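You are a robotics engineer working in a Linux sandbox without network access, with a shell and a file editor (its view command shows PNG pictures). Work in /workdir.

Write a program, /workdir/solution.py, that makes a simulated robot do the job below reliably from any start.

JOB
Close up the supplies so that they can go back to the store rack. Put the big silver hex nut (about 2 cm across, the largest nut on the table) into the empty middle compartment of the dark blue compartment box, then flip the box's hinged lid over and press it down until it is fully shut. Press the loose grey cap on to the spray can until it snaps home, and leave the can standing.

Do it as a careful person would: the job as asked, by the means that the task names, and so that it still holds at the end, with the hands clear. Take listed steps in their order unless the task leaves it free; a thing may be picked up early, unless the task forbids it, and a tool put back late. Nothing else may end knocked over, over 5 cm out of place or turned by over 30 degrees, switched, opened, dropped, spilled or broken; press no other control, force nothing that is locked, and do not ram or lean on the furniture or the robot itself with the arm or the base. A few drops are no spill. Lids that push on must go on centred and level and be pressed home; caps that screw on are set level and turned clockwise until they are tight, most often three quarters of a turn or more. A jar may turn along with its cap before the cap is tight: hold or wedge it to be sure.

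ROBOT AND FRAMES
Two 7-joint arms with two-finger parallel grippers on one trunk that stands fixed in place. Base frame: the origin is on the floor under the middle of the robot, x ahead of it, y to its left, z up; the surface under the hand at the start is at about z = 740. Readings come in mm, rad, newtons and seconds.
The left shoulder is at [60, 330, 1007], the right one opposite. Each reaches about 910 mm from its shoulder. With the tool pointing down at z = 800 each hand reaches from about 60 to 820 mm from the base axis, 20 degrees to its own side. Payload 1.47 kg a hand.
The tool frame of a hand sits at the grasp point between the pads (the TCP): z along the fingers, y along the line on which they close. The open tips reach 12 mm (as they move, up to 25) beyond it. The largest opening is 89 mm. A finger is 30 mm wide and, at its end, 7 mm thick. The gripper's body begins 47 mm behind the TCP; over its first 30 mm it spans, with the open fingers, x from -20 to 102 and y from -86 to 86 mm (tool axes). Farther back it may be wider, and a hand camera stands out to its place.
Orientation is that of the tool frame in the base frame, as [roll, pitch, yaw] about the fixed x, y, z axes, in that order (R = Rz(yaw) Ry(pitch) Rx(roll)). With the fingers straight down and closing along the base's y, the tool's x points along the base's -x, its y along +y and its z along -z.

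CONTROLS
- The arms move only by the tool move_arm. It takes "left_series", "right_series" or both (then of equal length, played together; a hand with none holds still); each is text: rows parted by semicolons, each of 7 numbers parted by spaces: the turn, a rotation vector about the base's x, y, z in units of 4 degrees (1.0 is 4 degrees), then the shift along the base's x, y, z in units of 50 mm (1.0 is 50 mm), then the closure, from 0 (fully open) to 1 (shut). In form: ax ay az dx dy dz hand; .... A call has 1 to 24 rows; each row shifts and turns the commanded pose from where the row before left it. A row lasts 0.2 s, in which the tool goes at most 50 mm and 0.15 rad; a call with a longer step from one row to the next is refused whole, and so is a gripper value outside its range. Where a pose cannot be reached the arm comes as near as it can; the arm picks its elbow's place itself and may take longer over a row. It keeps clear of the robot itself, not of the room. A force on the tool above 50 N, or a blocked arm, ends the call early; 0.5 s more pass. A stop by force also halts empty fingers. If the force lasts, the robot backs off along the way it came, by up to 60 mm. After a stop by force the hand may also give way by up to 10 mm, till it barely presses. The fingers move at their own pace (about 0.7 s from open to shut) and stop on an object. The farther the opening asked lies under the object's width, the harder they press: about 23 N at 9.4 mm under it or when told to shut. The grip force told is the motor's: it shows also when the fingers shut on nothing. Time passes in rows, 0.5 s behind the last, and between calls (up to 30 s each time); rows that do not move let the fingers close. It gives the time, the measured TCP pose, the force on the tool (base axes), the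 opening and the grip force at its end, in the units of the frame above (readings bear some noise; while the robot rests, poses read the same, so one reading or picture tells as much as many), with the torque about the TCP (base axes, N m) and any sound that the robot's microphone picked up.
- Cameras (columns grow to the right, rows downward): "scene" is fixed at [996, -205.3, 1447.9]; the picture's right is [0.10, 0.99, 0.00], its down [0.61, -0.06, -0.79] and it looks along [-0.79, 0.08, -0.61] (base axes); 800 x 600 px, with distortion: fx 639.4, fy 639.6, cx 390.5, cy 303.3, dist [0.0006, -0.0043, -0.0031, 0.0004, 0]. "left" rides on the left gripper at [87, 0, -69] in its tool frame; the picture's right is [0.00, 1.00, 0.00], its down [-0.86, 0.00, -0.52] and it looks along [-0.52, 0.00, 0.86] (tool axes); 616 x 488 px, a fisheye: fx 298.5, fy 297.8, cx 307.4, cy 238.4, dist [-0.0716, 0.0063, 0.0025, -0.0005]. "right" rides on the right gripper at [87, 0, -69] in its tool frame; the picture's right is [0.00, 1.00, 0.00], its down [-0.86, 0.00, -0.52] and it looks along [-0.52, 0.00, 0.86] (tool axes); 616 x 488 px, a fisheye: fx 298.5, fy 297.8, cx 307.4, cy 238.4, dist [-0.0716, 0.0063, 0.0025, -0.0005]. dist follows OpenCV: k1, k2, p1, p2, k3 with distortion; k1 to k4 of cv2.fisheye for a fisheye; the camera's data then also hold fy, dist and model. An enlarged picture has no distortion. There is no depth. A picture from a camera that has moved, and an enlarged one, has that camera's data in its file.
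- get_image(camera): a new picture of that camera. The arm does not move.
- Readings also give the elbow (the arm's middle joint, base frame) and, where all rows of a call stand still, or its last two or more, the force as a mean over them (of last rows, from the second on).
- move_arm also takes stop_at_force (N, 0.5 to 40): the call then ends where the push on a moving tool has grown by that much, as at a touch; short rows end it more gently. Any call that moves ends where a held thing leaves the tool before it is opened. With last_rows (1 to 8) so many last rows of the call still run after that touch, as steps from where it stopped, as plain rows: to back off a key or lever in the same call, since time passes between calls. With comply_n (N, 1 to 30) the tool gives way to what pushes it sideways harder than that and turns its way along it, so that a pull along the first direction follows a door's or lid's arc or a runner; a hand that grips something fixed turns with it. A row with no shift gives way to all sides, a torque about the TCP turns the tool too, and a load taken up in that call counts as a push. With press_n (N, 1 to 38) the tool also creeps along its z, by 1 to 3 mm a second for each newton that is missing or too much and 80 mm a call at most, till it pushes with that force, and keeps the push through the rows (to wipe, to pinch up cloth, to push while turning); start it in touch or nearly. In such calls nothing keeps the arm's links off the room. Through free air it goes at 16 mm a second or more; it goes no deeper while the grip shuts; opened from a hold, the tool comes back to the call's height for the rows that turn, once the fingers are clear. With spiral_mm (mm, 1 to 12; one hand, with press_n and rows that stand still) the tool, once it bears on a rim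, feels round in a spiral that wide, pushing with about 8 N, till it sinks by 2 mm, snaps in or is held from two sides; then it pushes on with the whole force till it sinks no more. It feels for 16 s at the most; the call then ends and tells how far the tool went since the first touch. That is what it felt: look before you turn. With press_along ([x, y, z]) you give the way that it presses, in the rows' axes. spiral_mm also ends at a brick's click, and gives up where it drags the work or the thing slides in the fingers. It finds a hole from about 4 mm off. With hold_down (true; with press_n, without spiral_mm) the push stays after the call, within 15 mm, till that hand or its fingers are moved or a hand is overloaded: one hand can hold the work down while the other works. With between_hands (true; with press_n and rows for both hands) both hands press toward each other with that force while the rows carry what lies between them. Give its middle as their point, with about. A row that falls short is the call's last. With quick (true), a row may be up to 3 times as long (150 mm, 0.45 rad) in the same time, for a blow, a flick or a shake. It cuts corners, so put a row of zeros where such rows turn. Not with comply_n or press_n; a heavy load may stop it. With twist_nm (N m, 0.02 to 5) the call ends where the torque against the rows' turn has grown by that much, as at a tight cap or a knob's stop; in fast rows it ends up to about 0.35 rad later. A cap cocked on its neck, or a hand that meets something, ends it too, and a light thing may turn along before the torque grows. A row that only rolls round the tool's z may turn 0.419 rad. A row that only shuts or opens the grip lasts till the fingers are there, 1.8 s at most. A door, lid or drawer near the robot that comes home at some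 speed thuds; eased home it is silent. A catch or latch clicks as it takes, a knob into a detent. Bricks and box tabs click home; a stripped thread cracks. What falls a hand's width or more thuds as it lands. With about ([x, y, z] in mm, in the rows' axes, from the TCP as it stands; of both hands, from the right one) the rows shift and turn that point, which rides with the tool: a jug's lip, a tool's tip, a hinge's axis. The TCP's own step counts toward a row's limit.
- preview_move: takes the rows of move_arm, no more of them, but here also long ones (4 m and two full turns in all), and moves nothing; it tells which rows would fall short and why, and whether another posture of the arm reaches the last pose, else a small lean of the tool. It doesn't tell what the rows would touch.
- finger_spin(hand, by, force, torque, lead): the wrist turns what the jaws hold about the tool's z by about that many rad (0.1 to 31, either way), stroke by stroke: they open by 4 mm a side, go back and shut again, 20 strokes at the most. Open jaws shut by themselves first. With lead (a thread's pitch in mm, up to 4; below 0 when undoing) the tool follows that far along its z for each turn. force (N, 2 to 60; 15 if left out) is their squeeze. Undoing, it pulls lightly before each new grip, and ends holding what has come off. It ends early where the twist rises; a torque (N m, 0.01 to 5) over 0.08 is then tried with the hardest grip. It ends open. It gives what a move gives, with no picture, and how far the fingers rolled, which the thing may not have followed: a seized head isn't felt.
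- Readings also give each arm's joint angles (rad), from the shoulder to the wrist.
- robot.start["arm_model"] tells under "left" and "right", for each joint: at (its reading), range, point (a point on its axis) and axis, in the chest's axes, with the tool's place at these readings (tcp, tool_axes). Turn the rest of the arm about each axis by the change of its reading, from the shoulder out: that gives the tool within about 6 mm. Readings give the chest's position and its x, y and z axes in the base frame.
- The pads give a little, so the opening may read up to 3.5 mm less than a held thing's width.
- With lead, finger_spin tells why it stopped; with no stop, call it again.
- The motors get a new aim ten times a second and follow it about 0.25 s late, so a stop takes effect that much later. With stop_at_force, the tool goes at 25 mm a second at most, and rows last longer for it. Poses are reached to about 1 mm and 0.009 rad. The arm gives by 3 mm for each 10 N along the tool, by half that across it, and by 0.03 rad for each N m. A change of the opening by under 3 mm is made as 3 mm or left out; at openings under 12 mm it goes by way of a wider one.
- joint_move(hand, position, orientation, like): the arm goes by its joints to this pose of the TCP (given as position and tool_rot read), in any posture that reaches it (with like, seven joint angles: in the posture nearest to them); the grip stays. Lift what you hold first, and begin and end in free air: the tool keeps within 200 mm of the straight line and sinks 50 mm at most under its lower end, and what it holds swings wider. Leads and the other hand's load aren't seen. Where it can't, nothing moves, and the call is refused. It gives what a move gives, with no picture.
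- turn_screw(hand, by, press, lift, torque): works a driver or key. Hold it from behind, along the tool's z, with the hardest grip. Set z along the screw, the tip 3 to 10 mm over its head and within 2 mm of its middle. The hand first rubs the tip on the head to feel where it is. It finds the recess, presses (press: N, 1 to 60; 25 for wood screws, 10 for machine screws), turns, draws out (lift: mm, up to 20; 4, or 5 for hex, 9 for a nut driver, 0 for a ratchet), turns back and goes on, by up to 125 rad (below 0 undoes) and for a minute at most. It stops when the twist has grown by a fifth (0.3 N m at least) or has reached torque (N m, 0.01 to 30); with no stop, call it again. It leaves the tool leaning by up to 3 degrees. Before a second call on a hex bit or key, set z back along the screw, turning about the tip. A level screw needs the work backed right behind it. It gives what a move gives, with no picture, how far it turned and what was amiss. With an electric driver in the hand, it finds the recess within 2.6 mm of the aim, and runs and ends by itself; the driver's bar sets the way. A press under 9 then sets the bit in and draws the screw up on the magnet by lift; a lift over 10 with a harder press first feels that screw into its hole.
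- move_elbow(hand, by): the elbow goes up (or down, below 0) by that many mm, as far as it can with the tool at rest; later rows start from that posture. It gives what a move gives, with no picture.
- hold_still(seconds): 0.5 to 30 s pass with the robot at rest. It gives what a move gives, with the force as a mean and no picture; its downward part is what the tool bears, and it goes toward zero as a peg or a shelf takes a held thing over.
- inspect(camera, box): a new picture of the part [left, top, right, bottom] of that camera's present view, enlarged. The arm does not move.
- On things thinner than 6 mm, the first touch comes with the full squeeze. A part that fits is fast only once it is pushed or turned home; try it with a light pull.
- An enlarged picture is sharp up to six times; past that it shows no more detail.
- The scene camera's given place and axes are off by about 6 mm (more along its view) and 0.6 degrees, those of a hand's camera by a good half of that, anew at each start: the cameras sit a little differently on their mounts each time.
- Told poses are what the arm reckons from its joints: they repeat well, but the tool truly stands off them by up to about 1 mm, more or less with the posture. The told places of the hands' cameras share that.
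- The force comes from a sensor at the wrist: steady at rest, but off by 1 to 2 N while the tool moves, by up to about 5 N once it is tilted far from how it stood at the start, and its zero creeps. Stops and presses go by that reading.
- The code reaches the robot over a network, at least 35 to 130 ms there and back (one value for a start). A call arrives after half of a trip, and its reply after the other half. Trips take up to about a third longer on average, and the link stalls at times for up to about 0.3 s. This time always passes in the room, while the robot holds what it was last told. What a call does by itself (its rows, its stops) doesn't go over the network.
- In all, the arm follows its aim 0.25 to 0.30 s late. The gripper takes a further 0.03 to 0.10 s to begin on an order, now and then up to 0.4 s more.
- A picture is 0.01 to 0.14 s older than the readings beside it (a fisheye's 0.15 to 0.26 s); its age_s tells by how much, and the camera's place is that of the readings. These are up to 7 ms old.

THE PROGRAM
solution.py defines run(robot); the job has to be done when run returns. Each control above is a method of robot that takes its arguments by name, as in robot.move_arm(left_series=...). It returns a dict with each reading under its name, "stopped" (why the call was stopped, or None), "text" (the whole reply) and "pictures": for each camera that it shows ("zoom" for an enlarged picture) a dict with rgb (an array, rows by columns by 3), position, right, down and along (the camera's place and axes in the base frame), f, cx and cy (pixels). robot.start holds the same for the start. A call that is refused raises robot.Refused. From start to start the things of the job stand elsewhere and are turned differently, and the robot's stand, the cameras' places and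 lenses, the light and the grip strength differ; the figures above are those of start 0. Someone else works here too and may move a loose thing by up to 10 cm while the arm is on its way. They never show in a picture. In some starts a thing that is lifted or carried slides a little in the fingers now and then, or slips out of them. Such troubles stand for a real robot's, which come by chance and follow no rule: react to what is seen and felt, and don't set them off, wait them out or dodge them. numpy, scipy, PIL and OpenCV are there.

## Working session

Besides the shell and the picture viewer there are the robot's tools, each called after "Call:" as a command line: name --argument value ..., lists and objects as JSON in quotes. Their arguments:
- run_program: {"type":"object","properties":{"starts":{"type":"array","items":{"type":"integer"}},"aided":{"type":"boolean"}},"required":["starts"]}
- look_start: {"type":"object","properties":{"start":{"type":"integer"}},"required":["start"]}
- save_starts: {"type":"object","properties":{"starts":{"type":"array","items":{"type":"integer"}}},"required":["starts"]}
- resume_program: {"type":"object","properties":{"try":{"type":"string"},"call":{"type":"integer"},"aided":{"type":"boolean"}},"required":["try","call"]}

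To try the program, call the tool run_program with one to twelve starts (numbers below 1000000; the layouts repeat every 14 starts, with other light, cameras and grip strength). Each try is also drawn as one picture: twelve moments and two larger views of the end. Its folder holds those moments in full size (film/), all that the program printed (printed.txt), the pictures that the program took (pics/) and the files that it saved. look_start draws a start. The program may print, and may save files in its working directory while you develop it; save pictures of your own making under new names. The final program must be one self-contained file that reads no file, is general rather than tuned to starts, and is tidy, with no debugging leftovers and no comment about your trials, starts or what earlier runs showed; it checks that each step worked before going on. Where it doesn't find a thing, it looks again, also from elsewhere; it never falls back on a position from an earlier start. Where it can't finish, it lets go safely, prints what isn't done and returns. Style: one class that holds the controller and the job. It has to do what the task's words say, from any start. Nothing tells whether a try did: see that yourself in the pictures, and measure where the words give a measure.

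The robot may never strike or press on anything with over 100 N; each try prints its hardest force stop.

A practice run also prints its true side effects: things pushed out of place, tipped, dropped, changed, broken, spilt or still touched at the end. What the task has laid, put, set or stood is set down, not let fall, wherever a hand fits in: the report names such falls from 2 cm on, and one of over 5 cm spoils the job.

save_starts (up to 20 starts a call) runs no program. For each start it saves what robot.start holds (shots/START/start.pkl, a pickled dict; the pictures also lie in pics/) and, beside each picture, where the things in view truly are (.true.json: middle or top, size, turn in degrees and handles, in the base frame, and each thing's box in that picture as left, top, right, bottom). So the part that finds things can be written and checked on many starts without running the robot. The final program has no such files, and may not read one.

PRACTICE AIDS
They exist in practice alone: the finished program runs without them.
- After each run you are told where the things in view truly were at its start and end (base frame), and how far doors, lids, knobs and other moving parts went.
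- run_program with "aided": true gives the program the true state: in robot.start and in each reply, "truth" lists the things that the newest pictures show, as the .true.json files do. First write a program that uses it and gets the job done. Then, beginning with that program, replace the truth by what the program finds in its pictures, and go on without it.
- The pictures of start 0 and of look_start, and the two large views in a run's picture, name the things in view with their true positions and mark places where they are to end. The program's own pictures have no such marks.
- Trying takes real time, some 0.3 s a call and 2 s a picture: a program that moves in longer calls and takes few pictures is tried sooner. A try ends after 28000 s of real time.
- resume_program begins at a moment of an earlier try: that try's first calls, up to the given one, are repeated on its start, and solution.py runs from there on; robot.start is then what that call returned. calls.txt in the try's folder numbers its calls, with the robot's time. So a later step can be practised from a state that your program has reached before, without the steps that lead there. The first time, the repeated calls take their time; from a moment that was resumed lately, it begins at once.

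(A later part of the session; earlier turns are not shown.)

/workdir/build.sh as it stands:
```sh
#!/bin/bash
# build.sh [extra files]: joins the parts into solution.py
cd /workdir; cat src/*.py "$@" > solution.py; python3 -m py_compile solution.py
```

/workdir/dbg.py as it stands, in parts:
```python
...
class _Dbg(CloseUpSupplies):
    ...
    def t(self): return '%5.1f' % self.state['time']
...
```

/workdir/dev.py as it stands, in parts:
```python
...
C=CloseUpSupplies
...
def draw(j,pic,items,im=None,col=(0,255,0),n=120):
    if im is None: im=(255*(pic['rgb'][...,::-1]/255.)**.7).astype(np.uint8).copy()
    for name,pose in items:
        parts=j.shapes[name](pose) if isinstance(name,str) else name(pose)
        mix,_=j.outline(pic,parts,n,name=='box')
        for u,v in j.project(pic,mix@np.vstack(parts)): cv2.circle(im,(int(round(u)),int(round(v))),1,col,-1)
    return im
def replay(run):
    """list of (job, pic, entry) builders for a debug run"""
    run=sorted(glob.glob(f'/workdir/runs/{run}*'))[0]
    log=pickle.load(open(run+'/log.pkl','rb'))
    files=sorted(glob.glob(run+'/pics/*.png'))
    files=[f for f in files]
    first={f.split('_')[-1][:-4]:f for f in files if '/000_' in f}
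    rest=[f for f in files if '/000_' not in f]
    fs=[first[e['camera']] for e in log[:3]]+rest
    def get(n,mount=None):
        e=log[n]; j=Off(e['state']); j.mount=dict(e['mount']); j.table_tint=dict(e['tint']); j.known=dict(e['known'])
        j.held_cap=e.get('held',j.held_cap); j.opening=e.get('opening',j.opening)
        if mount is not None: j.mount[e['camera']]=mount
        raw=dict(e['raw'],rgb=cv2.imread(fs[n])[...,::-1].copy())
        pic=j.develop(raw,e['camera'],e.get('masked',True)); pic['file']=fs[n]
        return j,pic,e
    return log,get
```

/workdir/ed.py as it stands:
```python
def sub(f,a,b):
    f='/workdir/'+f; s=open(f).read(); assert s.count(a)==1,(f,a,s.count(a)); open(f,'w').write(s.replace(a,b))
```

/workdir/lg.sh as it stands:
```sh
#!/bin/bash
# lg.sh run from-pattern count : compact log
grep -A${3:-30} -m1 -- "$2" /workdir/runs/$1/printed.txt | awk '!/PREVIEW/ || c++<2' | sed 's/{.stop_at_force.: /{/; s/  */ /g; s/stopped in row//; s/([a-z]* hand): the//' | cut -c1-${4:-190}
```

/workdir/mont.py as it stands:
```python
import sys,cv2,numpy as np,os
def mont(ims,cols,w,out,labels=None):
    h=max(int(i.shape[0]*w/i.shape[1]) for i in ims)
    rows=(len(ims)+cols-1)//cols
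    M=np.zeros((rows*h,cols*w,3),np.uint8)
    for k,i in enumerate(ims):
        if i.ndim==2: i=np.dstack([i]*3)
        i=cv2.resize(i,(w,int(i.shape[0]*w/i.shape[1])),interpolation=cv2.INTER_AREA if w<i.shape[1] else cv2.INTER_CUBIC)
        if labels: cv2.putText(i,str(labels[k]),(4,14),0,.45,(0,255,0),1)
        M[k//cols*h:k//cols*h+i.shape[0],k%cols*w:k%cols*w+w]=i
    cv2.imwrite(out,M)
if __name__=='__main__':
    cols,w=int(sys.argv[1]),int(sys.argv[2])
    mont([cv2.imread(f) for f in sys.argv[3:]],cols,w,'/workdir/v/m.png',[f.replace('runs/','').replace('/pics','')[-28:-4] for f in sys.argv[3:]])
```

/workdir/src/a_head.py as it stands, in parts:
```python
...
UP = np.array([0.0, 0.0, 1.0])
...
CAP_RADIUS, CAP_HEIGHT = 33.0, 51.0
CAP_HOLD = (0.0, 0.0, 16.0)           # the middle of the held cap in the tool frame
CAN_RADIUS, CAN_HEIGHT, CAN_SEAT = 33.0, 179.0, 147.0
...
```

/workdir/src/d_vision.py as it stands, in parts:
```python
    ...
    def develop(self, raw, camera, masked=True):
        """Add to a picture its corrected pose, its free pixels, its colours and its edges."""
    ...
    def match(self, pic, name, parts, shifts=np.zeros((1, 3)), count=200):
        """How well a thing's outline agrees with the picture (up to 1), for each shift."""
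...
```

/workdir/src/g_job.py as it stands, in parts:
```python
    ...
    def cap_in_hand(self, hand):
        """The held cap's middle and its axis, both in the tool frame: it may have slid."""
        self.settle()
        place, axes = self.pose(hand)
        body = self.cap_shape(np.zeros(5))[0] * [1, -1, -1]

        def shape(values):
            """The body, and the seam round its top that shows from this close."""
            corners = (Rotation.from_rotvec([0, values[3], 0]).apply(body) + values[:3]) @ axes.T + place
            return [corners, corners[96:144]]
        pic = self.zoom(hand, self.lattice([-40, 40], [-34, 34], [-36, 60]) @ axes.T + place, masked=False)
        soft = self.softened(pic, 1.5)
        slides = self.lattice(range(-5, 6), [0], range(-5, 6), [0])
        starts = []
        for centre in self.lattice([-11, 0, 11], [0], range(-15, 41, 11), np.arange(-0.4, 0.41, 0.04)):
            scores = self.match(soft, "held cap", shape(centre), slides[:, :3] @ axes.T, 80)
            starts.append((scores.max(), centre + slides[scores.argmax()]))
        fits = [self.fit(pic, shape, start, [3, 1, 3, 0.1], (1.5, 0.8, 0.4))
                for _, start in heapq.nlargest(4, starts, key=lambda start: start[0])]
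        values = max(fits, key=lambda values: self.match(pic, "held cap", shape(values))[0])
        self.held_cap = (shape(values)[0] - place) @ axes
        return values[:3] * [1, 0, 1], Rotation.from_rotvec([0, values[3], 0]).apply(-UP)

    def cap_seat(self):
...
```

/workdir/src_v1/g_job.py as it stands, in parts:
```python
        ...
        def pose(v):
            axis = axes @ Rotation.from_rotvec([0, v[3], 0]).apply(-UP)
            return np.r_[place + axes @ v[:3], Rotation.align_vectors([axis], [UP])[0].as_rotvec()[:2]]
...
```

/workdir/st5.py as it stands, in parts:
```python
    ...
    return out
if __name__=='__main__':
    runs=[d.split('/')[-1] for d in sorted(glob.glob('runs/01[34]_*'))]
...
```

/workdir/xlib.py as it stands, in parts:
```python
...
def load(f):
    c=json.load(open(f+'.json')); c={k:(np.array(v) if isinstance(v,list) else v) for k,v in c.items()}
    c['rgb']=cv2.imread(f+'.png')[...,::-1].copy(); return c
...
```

Call:
run_program --starts '[106]' --aided true

```text
start 106: the program ran to its end; ended at 208 s after 158 calls; force stops 0; side effects: none; picture: runs/021_start106/film.png
truly, at the start (base frame, mm): nut middle [492.0, -67.0, 744.0], turned -79.0 degrees; parts organiser top [303.0, -441.0, 743.0], turned -85.0 degrees; organiser lid middle [253.0, -445.0, 818.0], turned to 91.8 degrees (shut 0.0, open 92.0); spray can middle [335.0, -109.0, 829.0], turned -145.0 degrees; terminal block middle [338.0, -482.0, 750.0], turned -75.0 degrees; terminal block middle [321.0, -494.0, 750.0], turned -92.0 degrees; terminal block middle [307.0, -484.0, 750.0], turned -106.0 degrees; terminal block middle [291.0, -502.0, 750.0], turned -98.0 degrees; parts organiser middle [303.0, -441.0, 753.0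], turned -85.0 degrees; terminal block middle [318.0, -395.0, 750.0], turned -87.0 degrees; terminal block middle [333.0, -378.0, 750.0], turned -61.0 degrees; plastic offcut middle [538.0, -429.0, 746.0], turned 151.0 degrees; terminal block middle [273.0, -491.0, 750.0], turned -94.0 degrees; terminal block middle [293.0, -406.0, 748.0], turned -86.0 degrees; terminal block middle [300.0, -384.0, 750.0], turned -75.0 degrees; wire offcut middle [537.0, -569.0, 741.0], turned -8.0 degrees
truly, at the end (base frame, mm): parts organiser top [303.0, -441.0, 743.0], turned -85.0 degrees; organiser lid middle [304.0, -441.0, 768.0], turned to -0.0 degrees (shut 0.0, open 92.0); spray can middle [335.0, -109.0, 829.0], turned -145.0 degrees; parts organiser middle [303.0, -441.0, 753.0], turned -85.0 degrees; lid middle [335.0, -109.0, 913.0], turned -120.0 degrees; rotary tool switch middle [555.0, 452.0, 786.0], slid to 0.0 (shut 0.0, open 8.0); rotary tool middle [555.0, 448.0, 761.0], turned -86.0 degrees; plastic offcut middle [538.0, -429.0, 746.0], turned 151.0 degrees; sanding drum middle [562.0, 353.0, 761.0], turned to 0.0 degrees (shut 0.0, open 360.0); wire offcut middle [537.0, -569.0, 741.0], turned -8.0 degrees
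truly, parts that move: organiser lid turns from 0 (shut) to 92 (open) degrees: 91.8 at the start, -0 to 91.8 on the way, -0 at the end; glue gun switch slides from 0 (shut) to 8 (open) mm: 0 at the start, 0 to 0 on the way, 0 at the end; glue gun trigger slides from 0 (shut) to 8 (open) mm: -0 at the start, -0 to -0 on the way, -0 at the end; rotary tool switch slides from 0 (shut) to 8 (open) mm: 0 at the start, 0 to 0 on the way, 0 at the end; sanding drum turns from 0 (shut) to 360 (open) degrees: 0 at the start, 0 to 0 on the way, 0 at the end; tape lock slides from 0 (shut) to 6 (open) mm: 0 at the start, 0 to 0 on the way, 0 at the end
```

```bash
cd /workdir && grep MOUNT runs/021_start106/printed.txt; ./lg.sh 021_start106 ">> set_cap_on" 24 130
```

```text
MOUNT [-4.51 -0.24  4.41] [-0.09 -0.11 -0.23] 0.96875
MOUNT [ 4.76  3.8  -3.74] [ 0.11  0.   -0.3 ] 0.8125
MOUNT [ 4.77  3.99 -2.76] [-0.05 -0.03 -0.06] 0.8645833333333334
171.0 >> set_cap_on left
CHOSE [ 333.78 -108.63 928.5 -2.88 0. 0. ] cost 0.0 clear 100.0
176.3 l MOVE [ 333.78 -108.63 1005.5 -2.88 0. 0. ] err [-1.48 0.13 -1.4 -0. ] F [0.0, 0.1, -0.2] gap 66.0 27.9 
177.1 l MOVE [ 333.78 -108.63 1005.5 -2.88 0. 0. ] err [ 0.82 0.03 -0.2 0.01] F [0.0, -0.2, -0.5] gap 66.0 27.9 
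INHAND [-1.09 0. 15.87] tilt 0.014 (array([-1.61, 0.16, 14.3 ]), 0)
179.8 l MOVE [ 332.95 -108.85 972.38 -2.88 -0. 0.01] err [0.75 0.45 0.02 0.01] F [-0.2, -0.2, -0.1] gap 66.0 27.7 
INHAND [-1.27 0. 16. ] tilt 0.003 (array([-2.33, -0.15, 14.38]), 0)
180.8 LOC 42 left can r 12 [ 334.1 -108.54] score 0.70 TRUE (335.0, -109.0, 829.0, -2.53, 0)
185.1 l MOVE [ 332.95 -108.85 914.51 -2.88 -0. 0.01] err [ 0.95 -0.05 14.39 0.01] {3} F [-0.1, -0.5, 0.3] gap 66.0 28.2 STOP  15  
186.9 l MOVE [ 333.9 -108.9 928.9 -2.87 -0.01 0.01] err [ 0. -0.5 -0.1 0. ] {'press_n': 4} F [-1.0, 0.7, 4.6] gap 66.0 27.3 
188.5 l MOVE [ 333.9 -108.9 928.9 -2.87 -0.01 0.01] err [ 0. -0.4 0. -0. ] F [0.0, -0.3, 0.0] gap 88.8 0.1 
189.9 l MOVE [ 333.9 -108.9 998.9 -2.87 -0.01 0.01] err [-0.6 0.7 -2.5 -0. ] F [-0.1, -0.1, -0.1] gap 88.8 0.1 
190.7 l MOVE [ 333.9 -108.9 998.9 -2.87 -0.01 0.01] err [ 0.3 0. -0.8 0. ] F [-0.1, -0.1, -0.4] gap 88.8 0.0 
190.7 << set_cap_on True
191.7 LOC 43 left cap r 12 [ 334.7 -108.92 912.5 0. 0.01] score 0.87 TRUE (335.0, -109.0, 914.0, -2.09, 0)
191.7 >> press_cap left
191.7 >> feel_cap left
CHOSE [ 334.7 -108.92 962.26 -2.87 0. 0. ] cost 0.0 clear 19.0
193.3 l MOVE [ 333.9 -108.9 998.9 -2.87 -0.01 0.01] err [ 0.3 -0.1 -0.7 0. ] F [-0.1, 0.0, -0.6] gap 0.0 22.8 
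194.4 l MOVE [ 334.7 -108.92 985. -2.87 0. 0. ] err [ 0.2 -0.38 0. -0. ] F [-0.1, -0.2, 0.0] gap 0.0 22.7 
195.2 l MOVE [ 334.7 -108.92 980.26 -2.87 0. 0. ] err [ 0.6 -0.48 -0.06 -0. ] {5} F [-0.2, -0.4, 0.0] gap 0.0 22.9 
197.2 l MOVE [ 334.7 -108.92 950.26 -2.87 0. 0. ] err [ 0.2 -0.28 13.14 -0. ] {3} F [0.0, 0.3, 0.3] gap 0.0 21.9 STOP  7  force on
197.2 << feel_cap True
199.0 l MOVE [ 334.9 -109.2 963.4 -2.87 -0. -0. ] err [ 0.6 -1.6 -0.9 -0. ] {'press_n': 10} F [-1.4, 0.6, 9.5] gap 0.0 21.7 
HEARD snap
```

```bash
cd /workdir && cat > ih.py <<'E'
from dev import *
np.set_printoptions(precision=3,suppress=True)
def inhand(j,pic,hand,verbose=False):
    j.settle=lambda:None; j.zoom=lambda *a,**k:pic
    fits=[]; f0=C.fit
    def fit(pic,shape,*a,**k):
        v=f0(j,pic,shape,*a,**k); fits.append((v,j.match(pic,'held cap',shape(v))[0],shape,a[0])); return v
    j.fit=fit
    r=j.cap_in_hand(hand); return r,fits
if __name__=='__main__':
    log,get=replay('021_start106'); j,pic,e=get(41); print(e['raw']['f'],e['raw']['cx'],pic['rgb'].shape)
    ims=[];lab=[]
    for f in sorted(glob.glob('runs/020_start106/pics/*zoom*.json'))[19:25]:
        q=json.load(open(f)); raw=dict(e['raw'],f=q['f'],cx=q['cx'],cy=q['cy'],rgb=cv2.imread(f[:-4]+'png')[...,::-1].copy())
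        pic=j.develop(raw,'left',False); r,fits=inhand(j,pic,'left')
        print(f[-13:-10],q['f'],' | '.join(f'{v[[0,2,3]]} {s:.3f}' for v,s,_,_ in fits))
        if len(ims)<2:
            for v in ([-1.3,0,16,0.005],max(fits,key=lambda t:t[0][3])[0]):
                im=draw(j,pic,[(fits[0][2],np.array(v))],n=200); h,w=im.shape[:2]; ims.append(im[int(.12*h):int(.62*h),int(.25*w):int(.75*w)]); lab.append(str(np.array(v)))
    mont(ims,2,500,'v/m.png',lab)
E
OMP_NUM_THREADS=1 python3 ih.py
```

```text
322.0 308.9 (616, 616, 3)
122 323.5 [-0.133 17.237 -0.049] 0.654 | [-0.094 17.247 -0.051] 0.658 | [-0.67  16.836  0.002] 0.647 | [ 0.751 17.242 -0.099] 0.518
125 323.5 [-0.66  17.455 -0.023] 0.655 | [-0.64  17.156 -0.002] 0.670 | [-0.39  17.641 -0.047] 0.628 | [-1.135 16.677  0.048] 0.655
129 323.5 [-0.533 17.279 -0.032] 0.662 | [-0.647 16.845  0.001] 0.659 | [-0.894 16.297  0.045] 0.615 | [-0.199 17.334 -0.051] 0.684
132 323.5 [-0.575 17.556 -0.034] 0.650 | [-0.697 17.117  0.002] 0.658 | [-0.365 17.635 -0.047] 0.635 | [-1.161 16.704  0.047] 0.664
136 323.5 [-0.578 17.372 -0.035] 0.688 | [-0.642 16.989 -0.006] 0.697 | [-0.374 17.433 -0.049] 0.691 | [-1.065 16.421  0.046] 0.640
142 323.5 [-0.154 17.253 -0.048] 0.640 | [-0.144 17.247 -0.048] 0.637 | [-0.683 16.858  0.002] 0.655 | [-0.815 16.795  0.015] 0.579
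```

View /workdir/v/m.png

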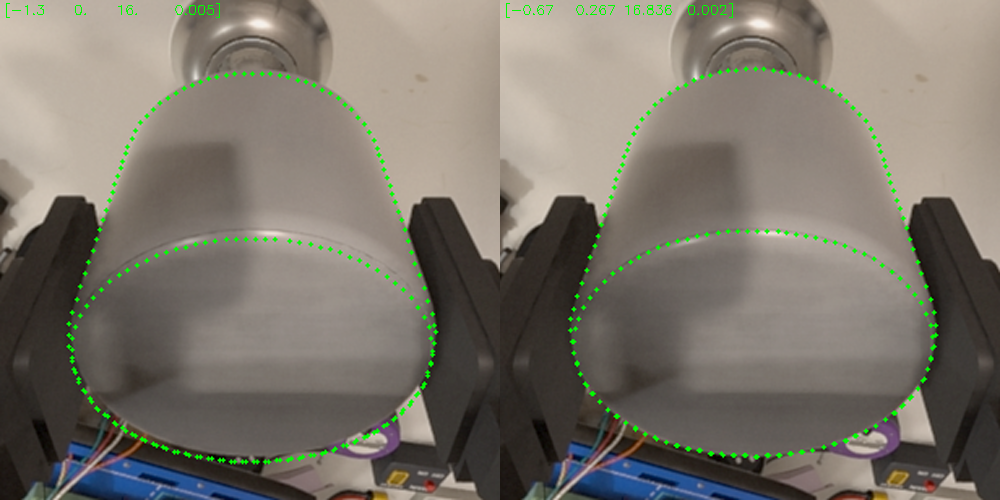

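```bash
cd /workdir && python3 - <<'E'
from ed import sub
G='src/g_job.py'
sub(G,'''            return [corners, corners[96:144]]
        pic =''','''            return [corners, corners[96:144]]

        def axis(values):
            return Rotation.from_rotvec([0, values[3], 0]).apply(-UP)

        def merit(values):
            """Tilts a few degrees apart look much alike; of those, the most level counts."""
            slant = np.linalg.norm((axes @ axis(values))[:2])
            return self.match(pic, "held cap", shape(values))[0] - min(slant, 0.05)
        pic =''')
sub(G,'''        values = max(fits, key=lambda values: self.match(pic, "held cap", shape(values))[0])
''','''        values = max(fits, key=merit)
''')
sub(G,'''        return values[:3] * [1, 0, 1], Rotation.from_rotvec([0, values[3], 0]).apply(-UP)
''','''        return values[:3] * [1, 0, 1], axis(values)
''')
E
cat > ih2.py <<'E'
from ih import *
import os
R=[]
for d in sorted(glob.glob('runs/0*')):
    r=d[5:]
    if int(r[:3])<11 or not os.path.exists(d+'/log.pkl'): continue
    log,get=replay(r+'/../'+r) if False else replay(r)
    for n,e in enumerate(log):
        if 'cap_in_hand' in e.get('by',[]) and e['truth'].get('cap'):
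            j,pic,e=get(n); h=e['camera']; (m,a),fits=inhand(j,pic,h); p,ax=j.pose(h); t=e['truth']['cap']
            old=max(fits,key=lambda f:f[1])[0]
            sl=lambda t_: np.degrees(np.linalg.norm((ax@Rotation.from_rotvec([0,t_,0]).apply(-UP))[:2]))
            R.append((r,n,sl(-np.arcsin(a[0])),sl(old[3]),t[4],np.abs(m-(np.array(t[:3])-p)@ax).max()))
A=np.array([x[2:] for x in R]); print(len(A),'tilt err new',np.abs(A[:,0]-A[:,2]).mean(),np.abs(A[:,0]-A[:,2]).max(),'old',np.abs(A[:,1]-A[:,2]).mean(),np.abs(A[:,1]-A[:,2]).max(),'pos',A[:,3].max())
for x in R:
    if x[4]>1 or abs(x[2]-x[3])>0.7 or abs(x[2]-x[4])>1.5: print(x[0],x[1],np.array(x[2:]).round(1))
E
OMP_NUM_THREADS=1 python3 ih2.py
```

```text
99 tilt err new 0.49743368606935123 2.831456554288659 old 0.522429558490232 3.229334359857175 pos 1.7565773741046742
014_start11 33 [2.1 2.1 3.  0.8]
014_start15 31 [0.2 0.2 3.  1.4]
018_start36 53 [0.7 3.2 0.  0.1]
018_start36 54 [3.8 3.8 3.  0.6]
018_start37 71 [0.1 2.  0.  0.9]
018_start37 72 [0.1 2.3 2.  1.1]
```

```bash
cd /workdir && ./build.sh && md5sum solution.py && grep -n -E "print|open\(|pickle|truth|start [0-9]" solution.py
```

```text
3817c46bbb181692cdb3c196adb64222  solution.py
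1184:                print(f"Not done: {', '.join(step[0] for step in steps[k:])} ({error}).")
```

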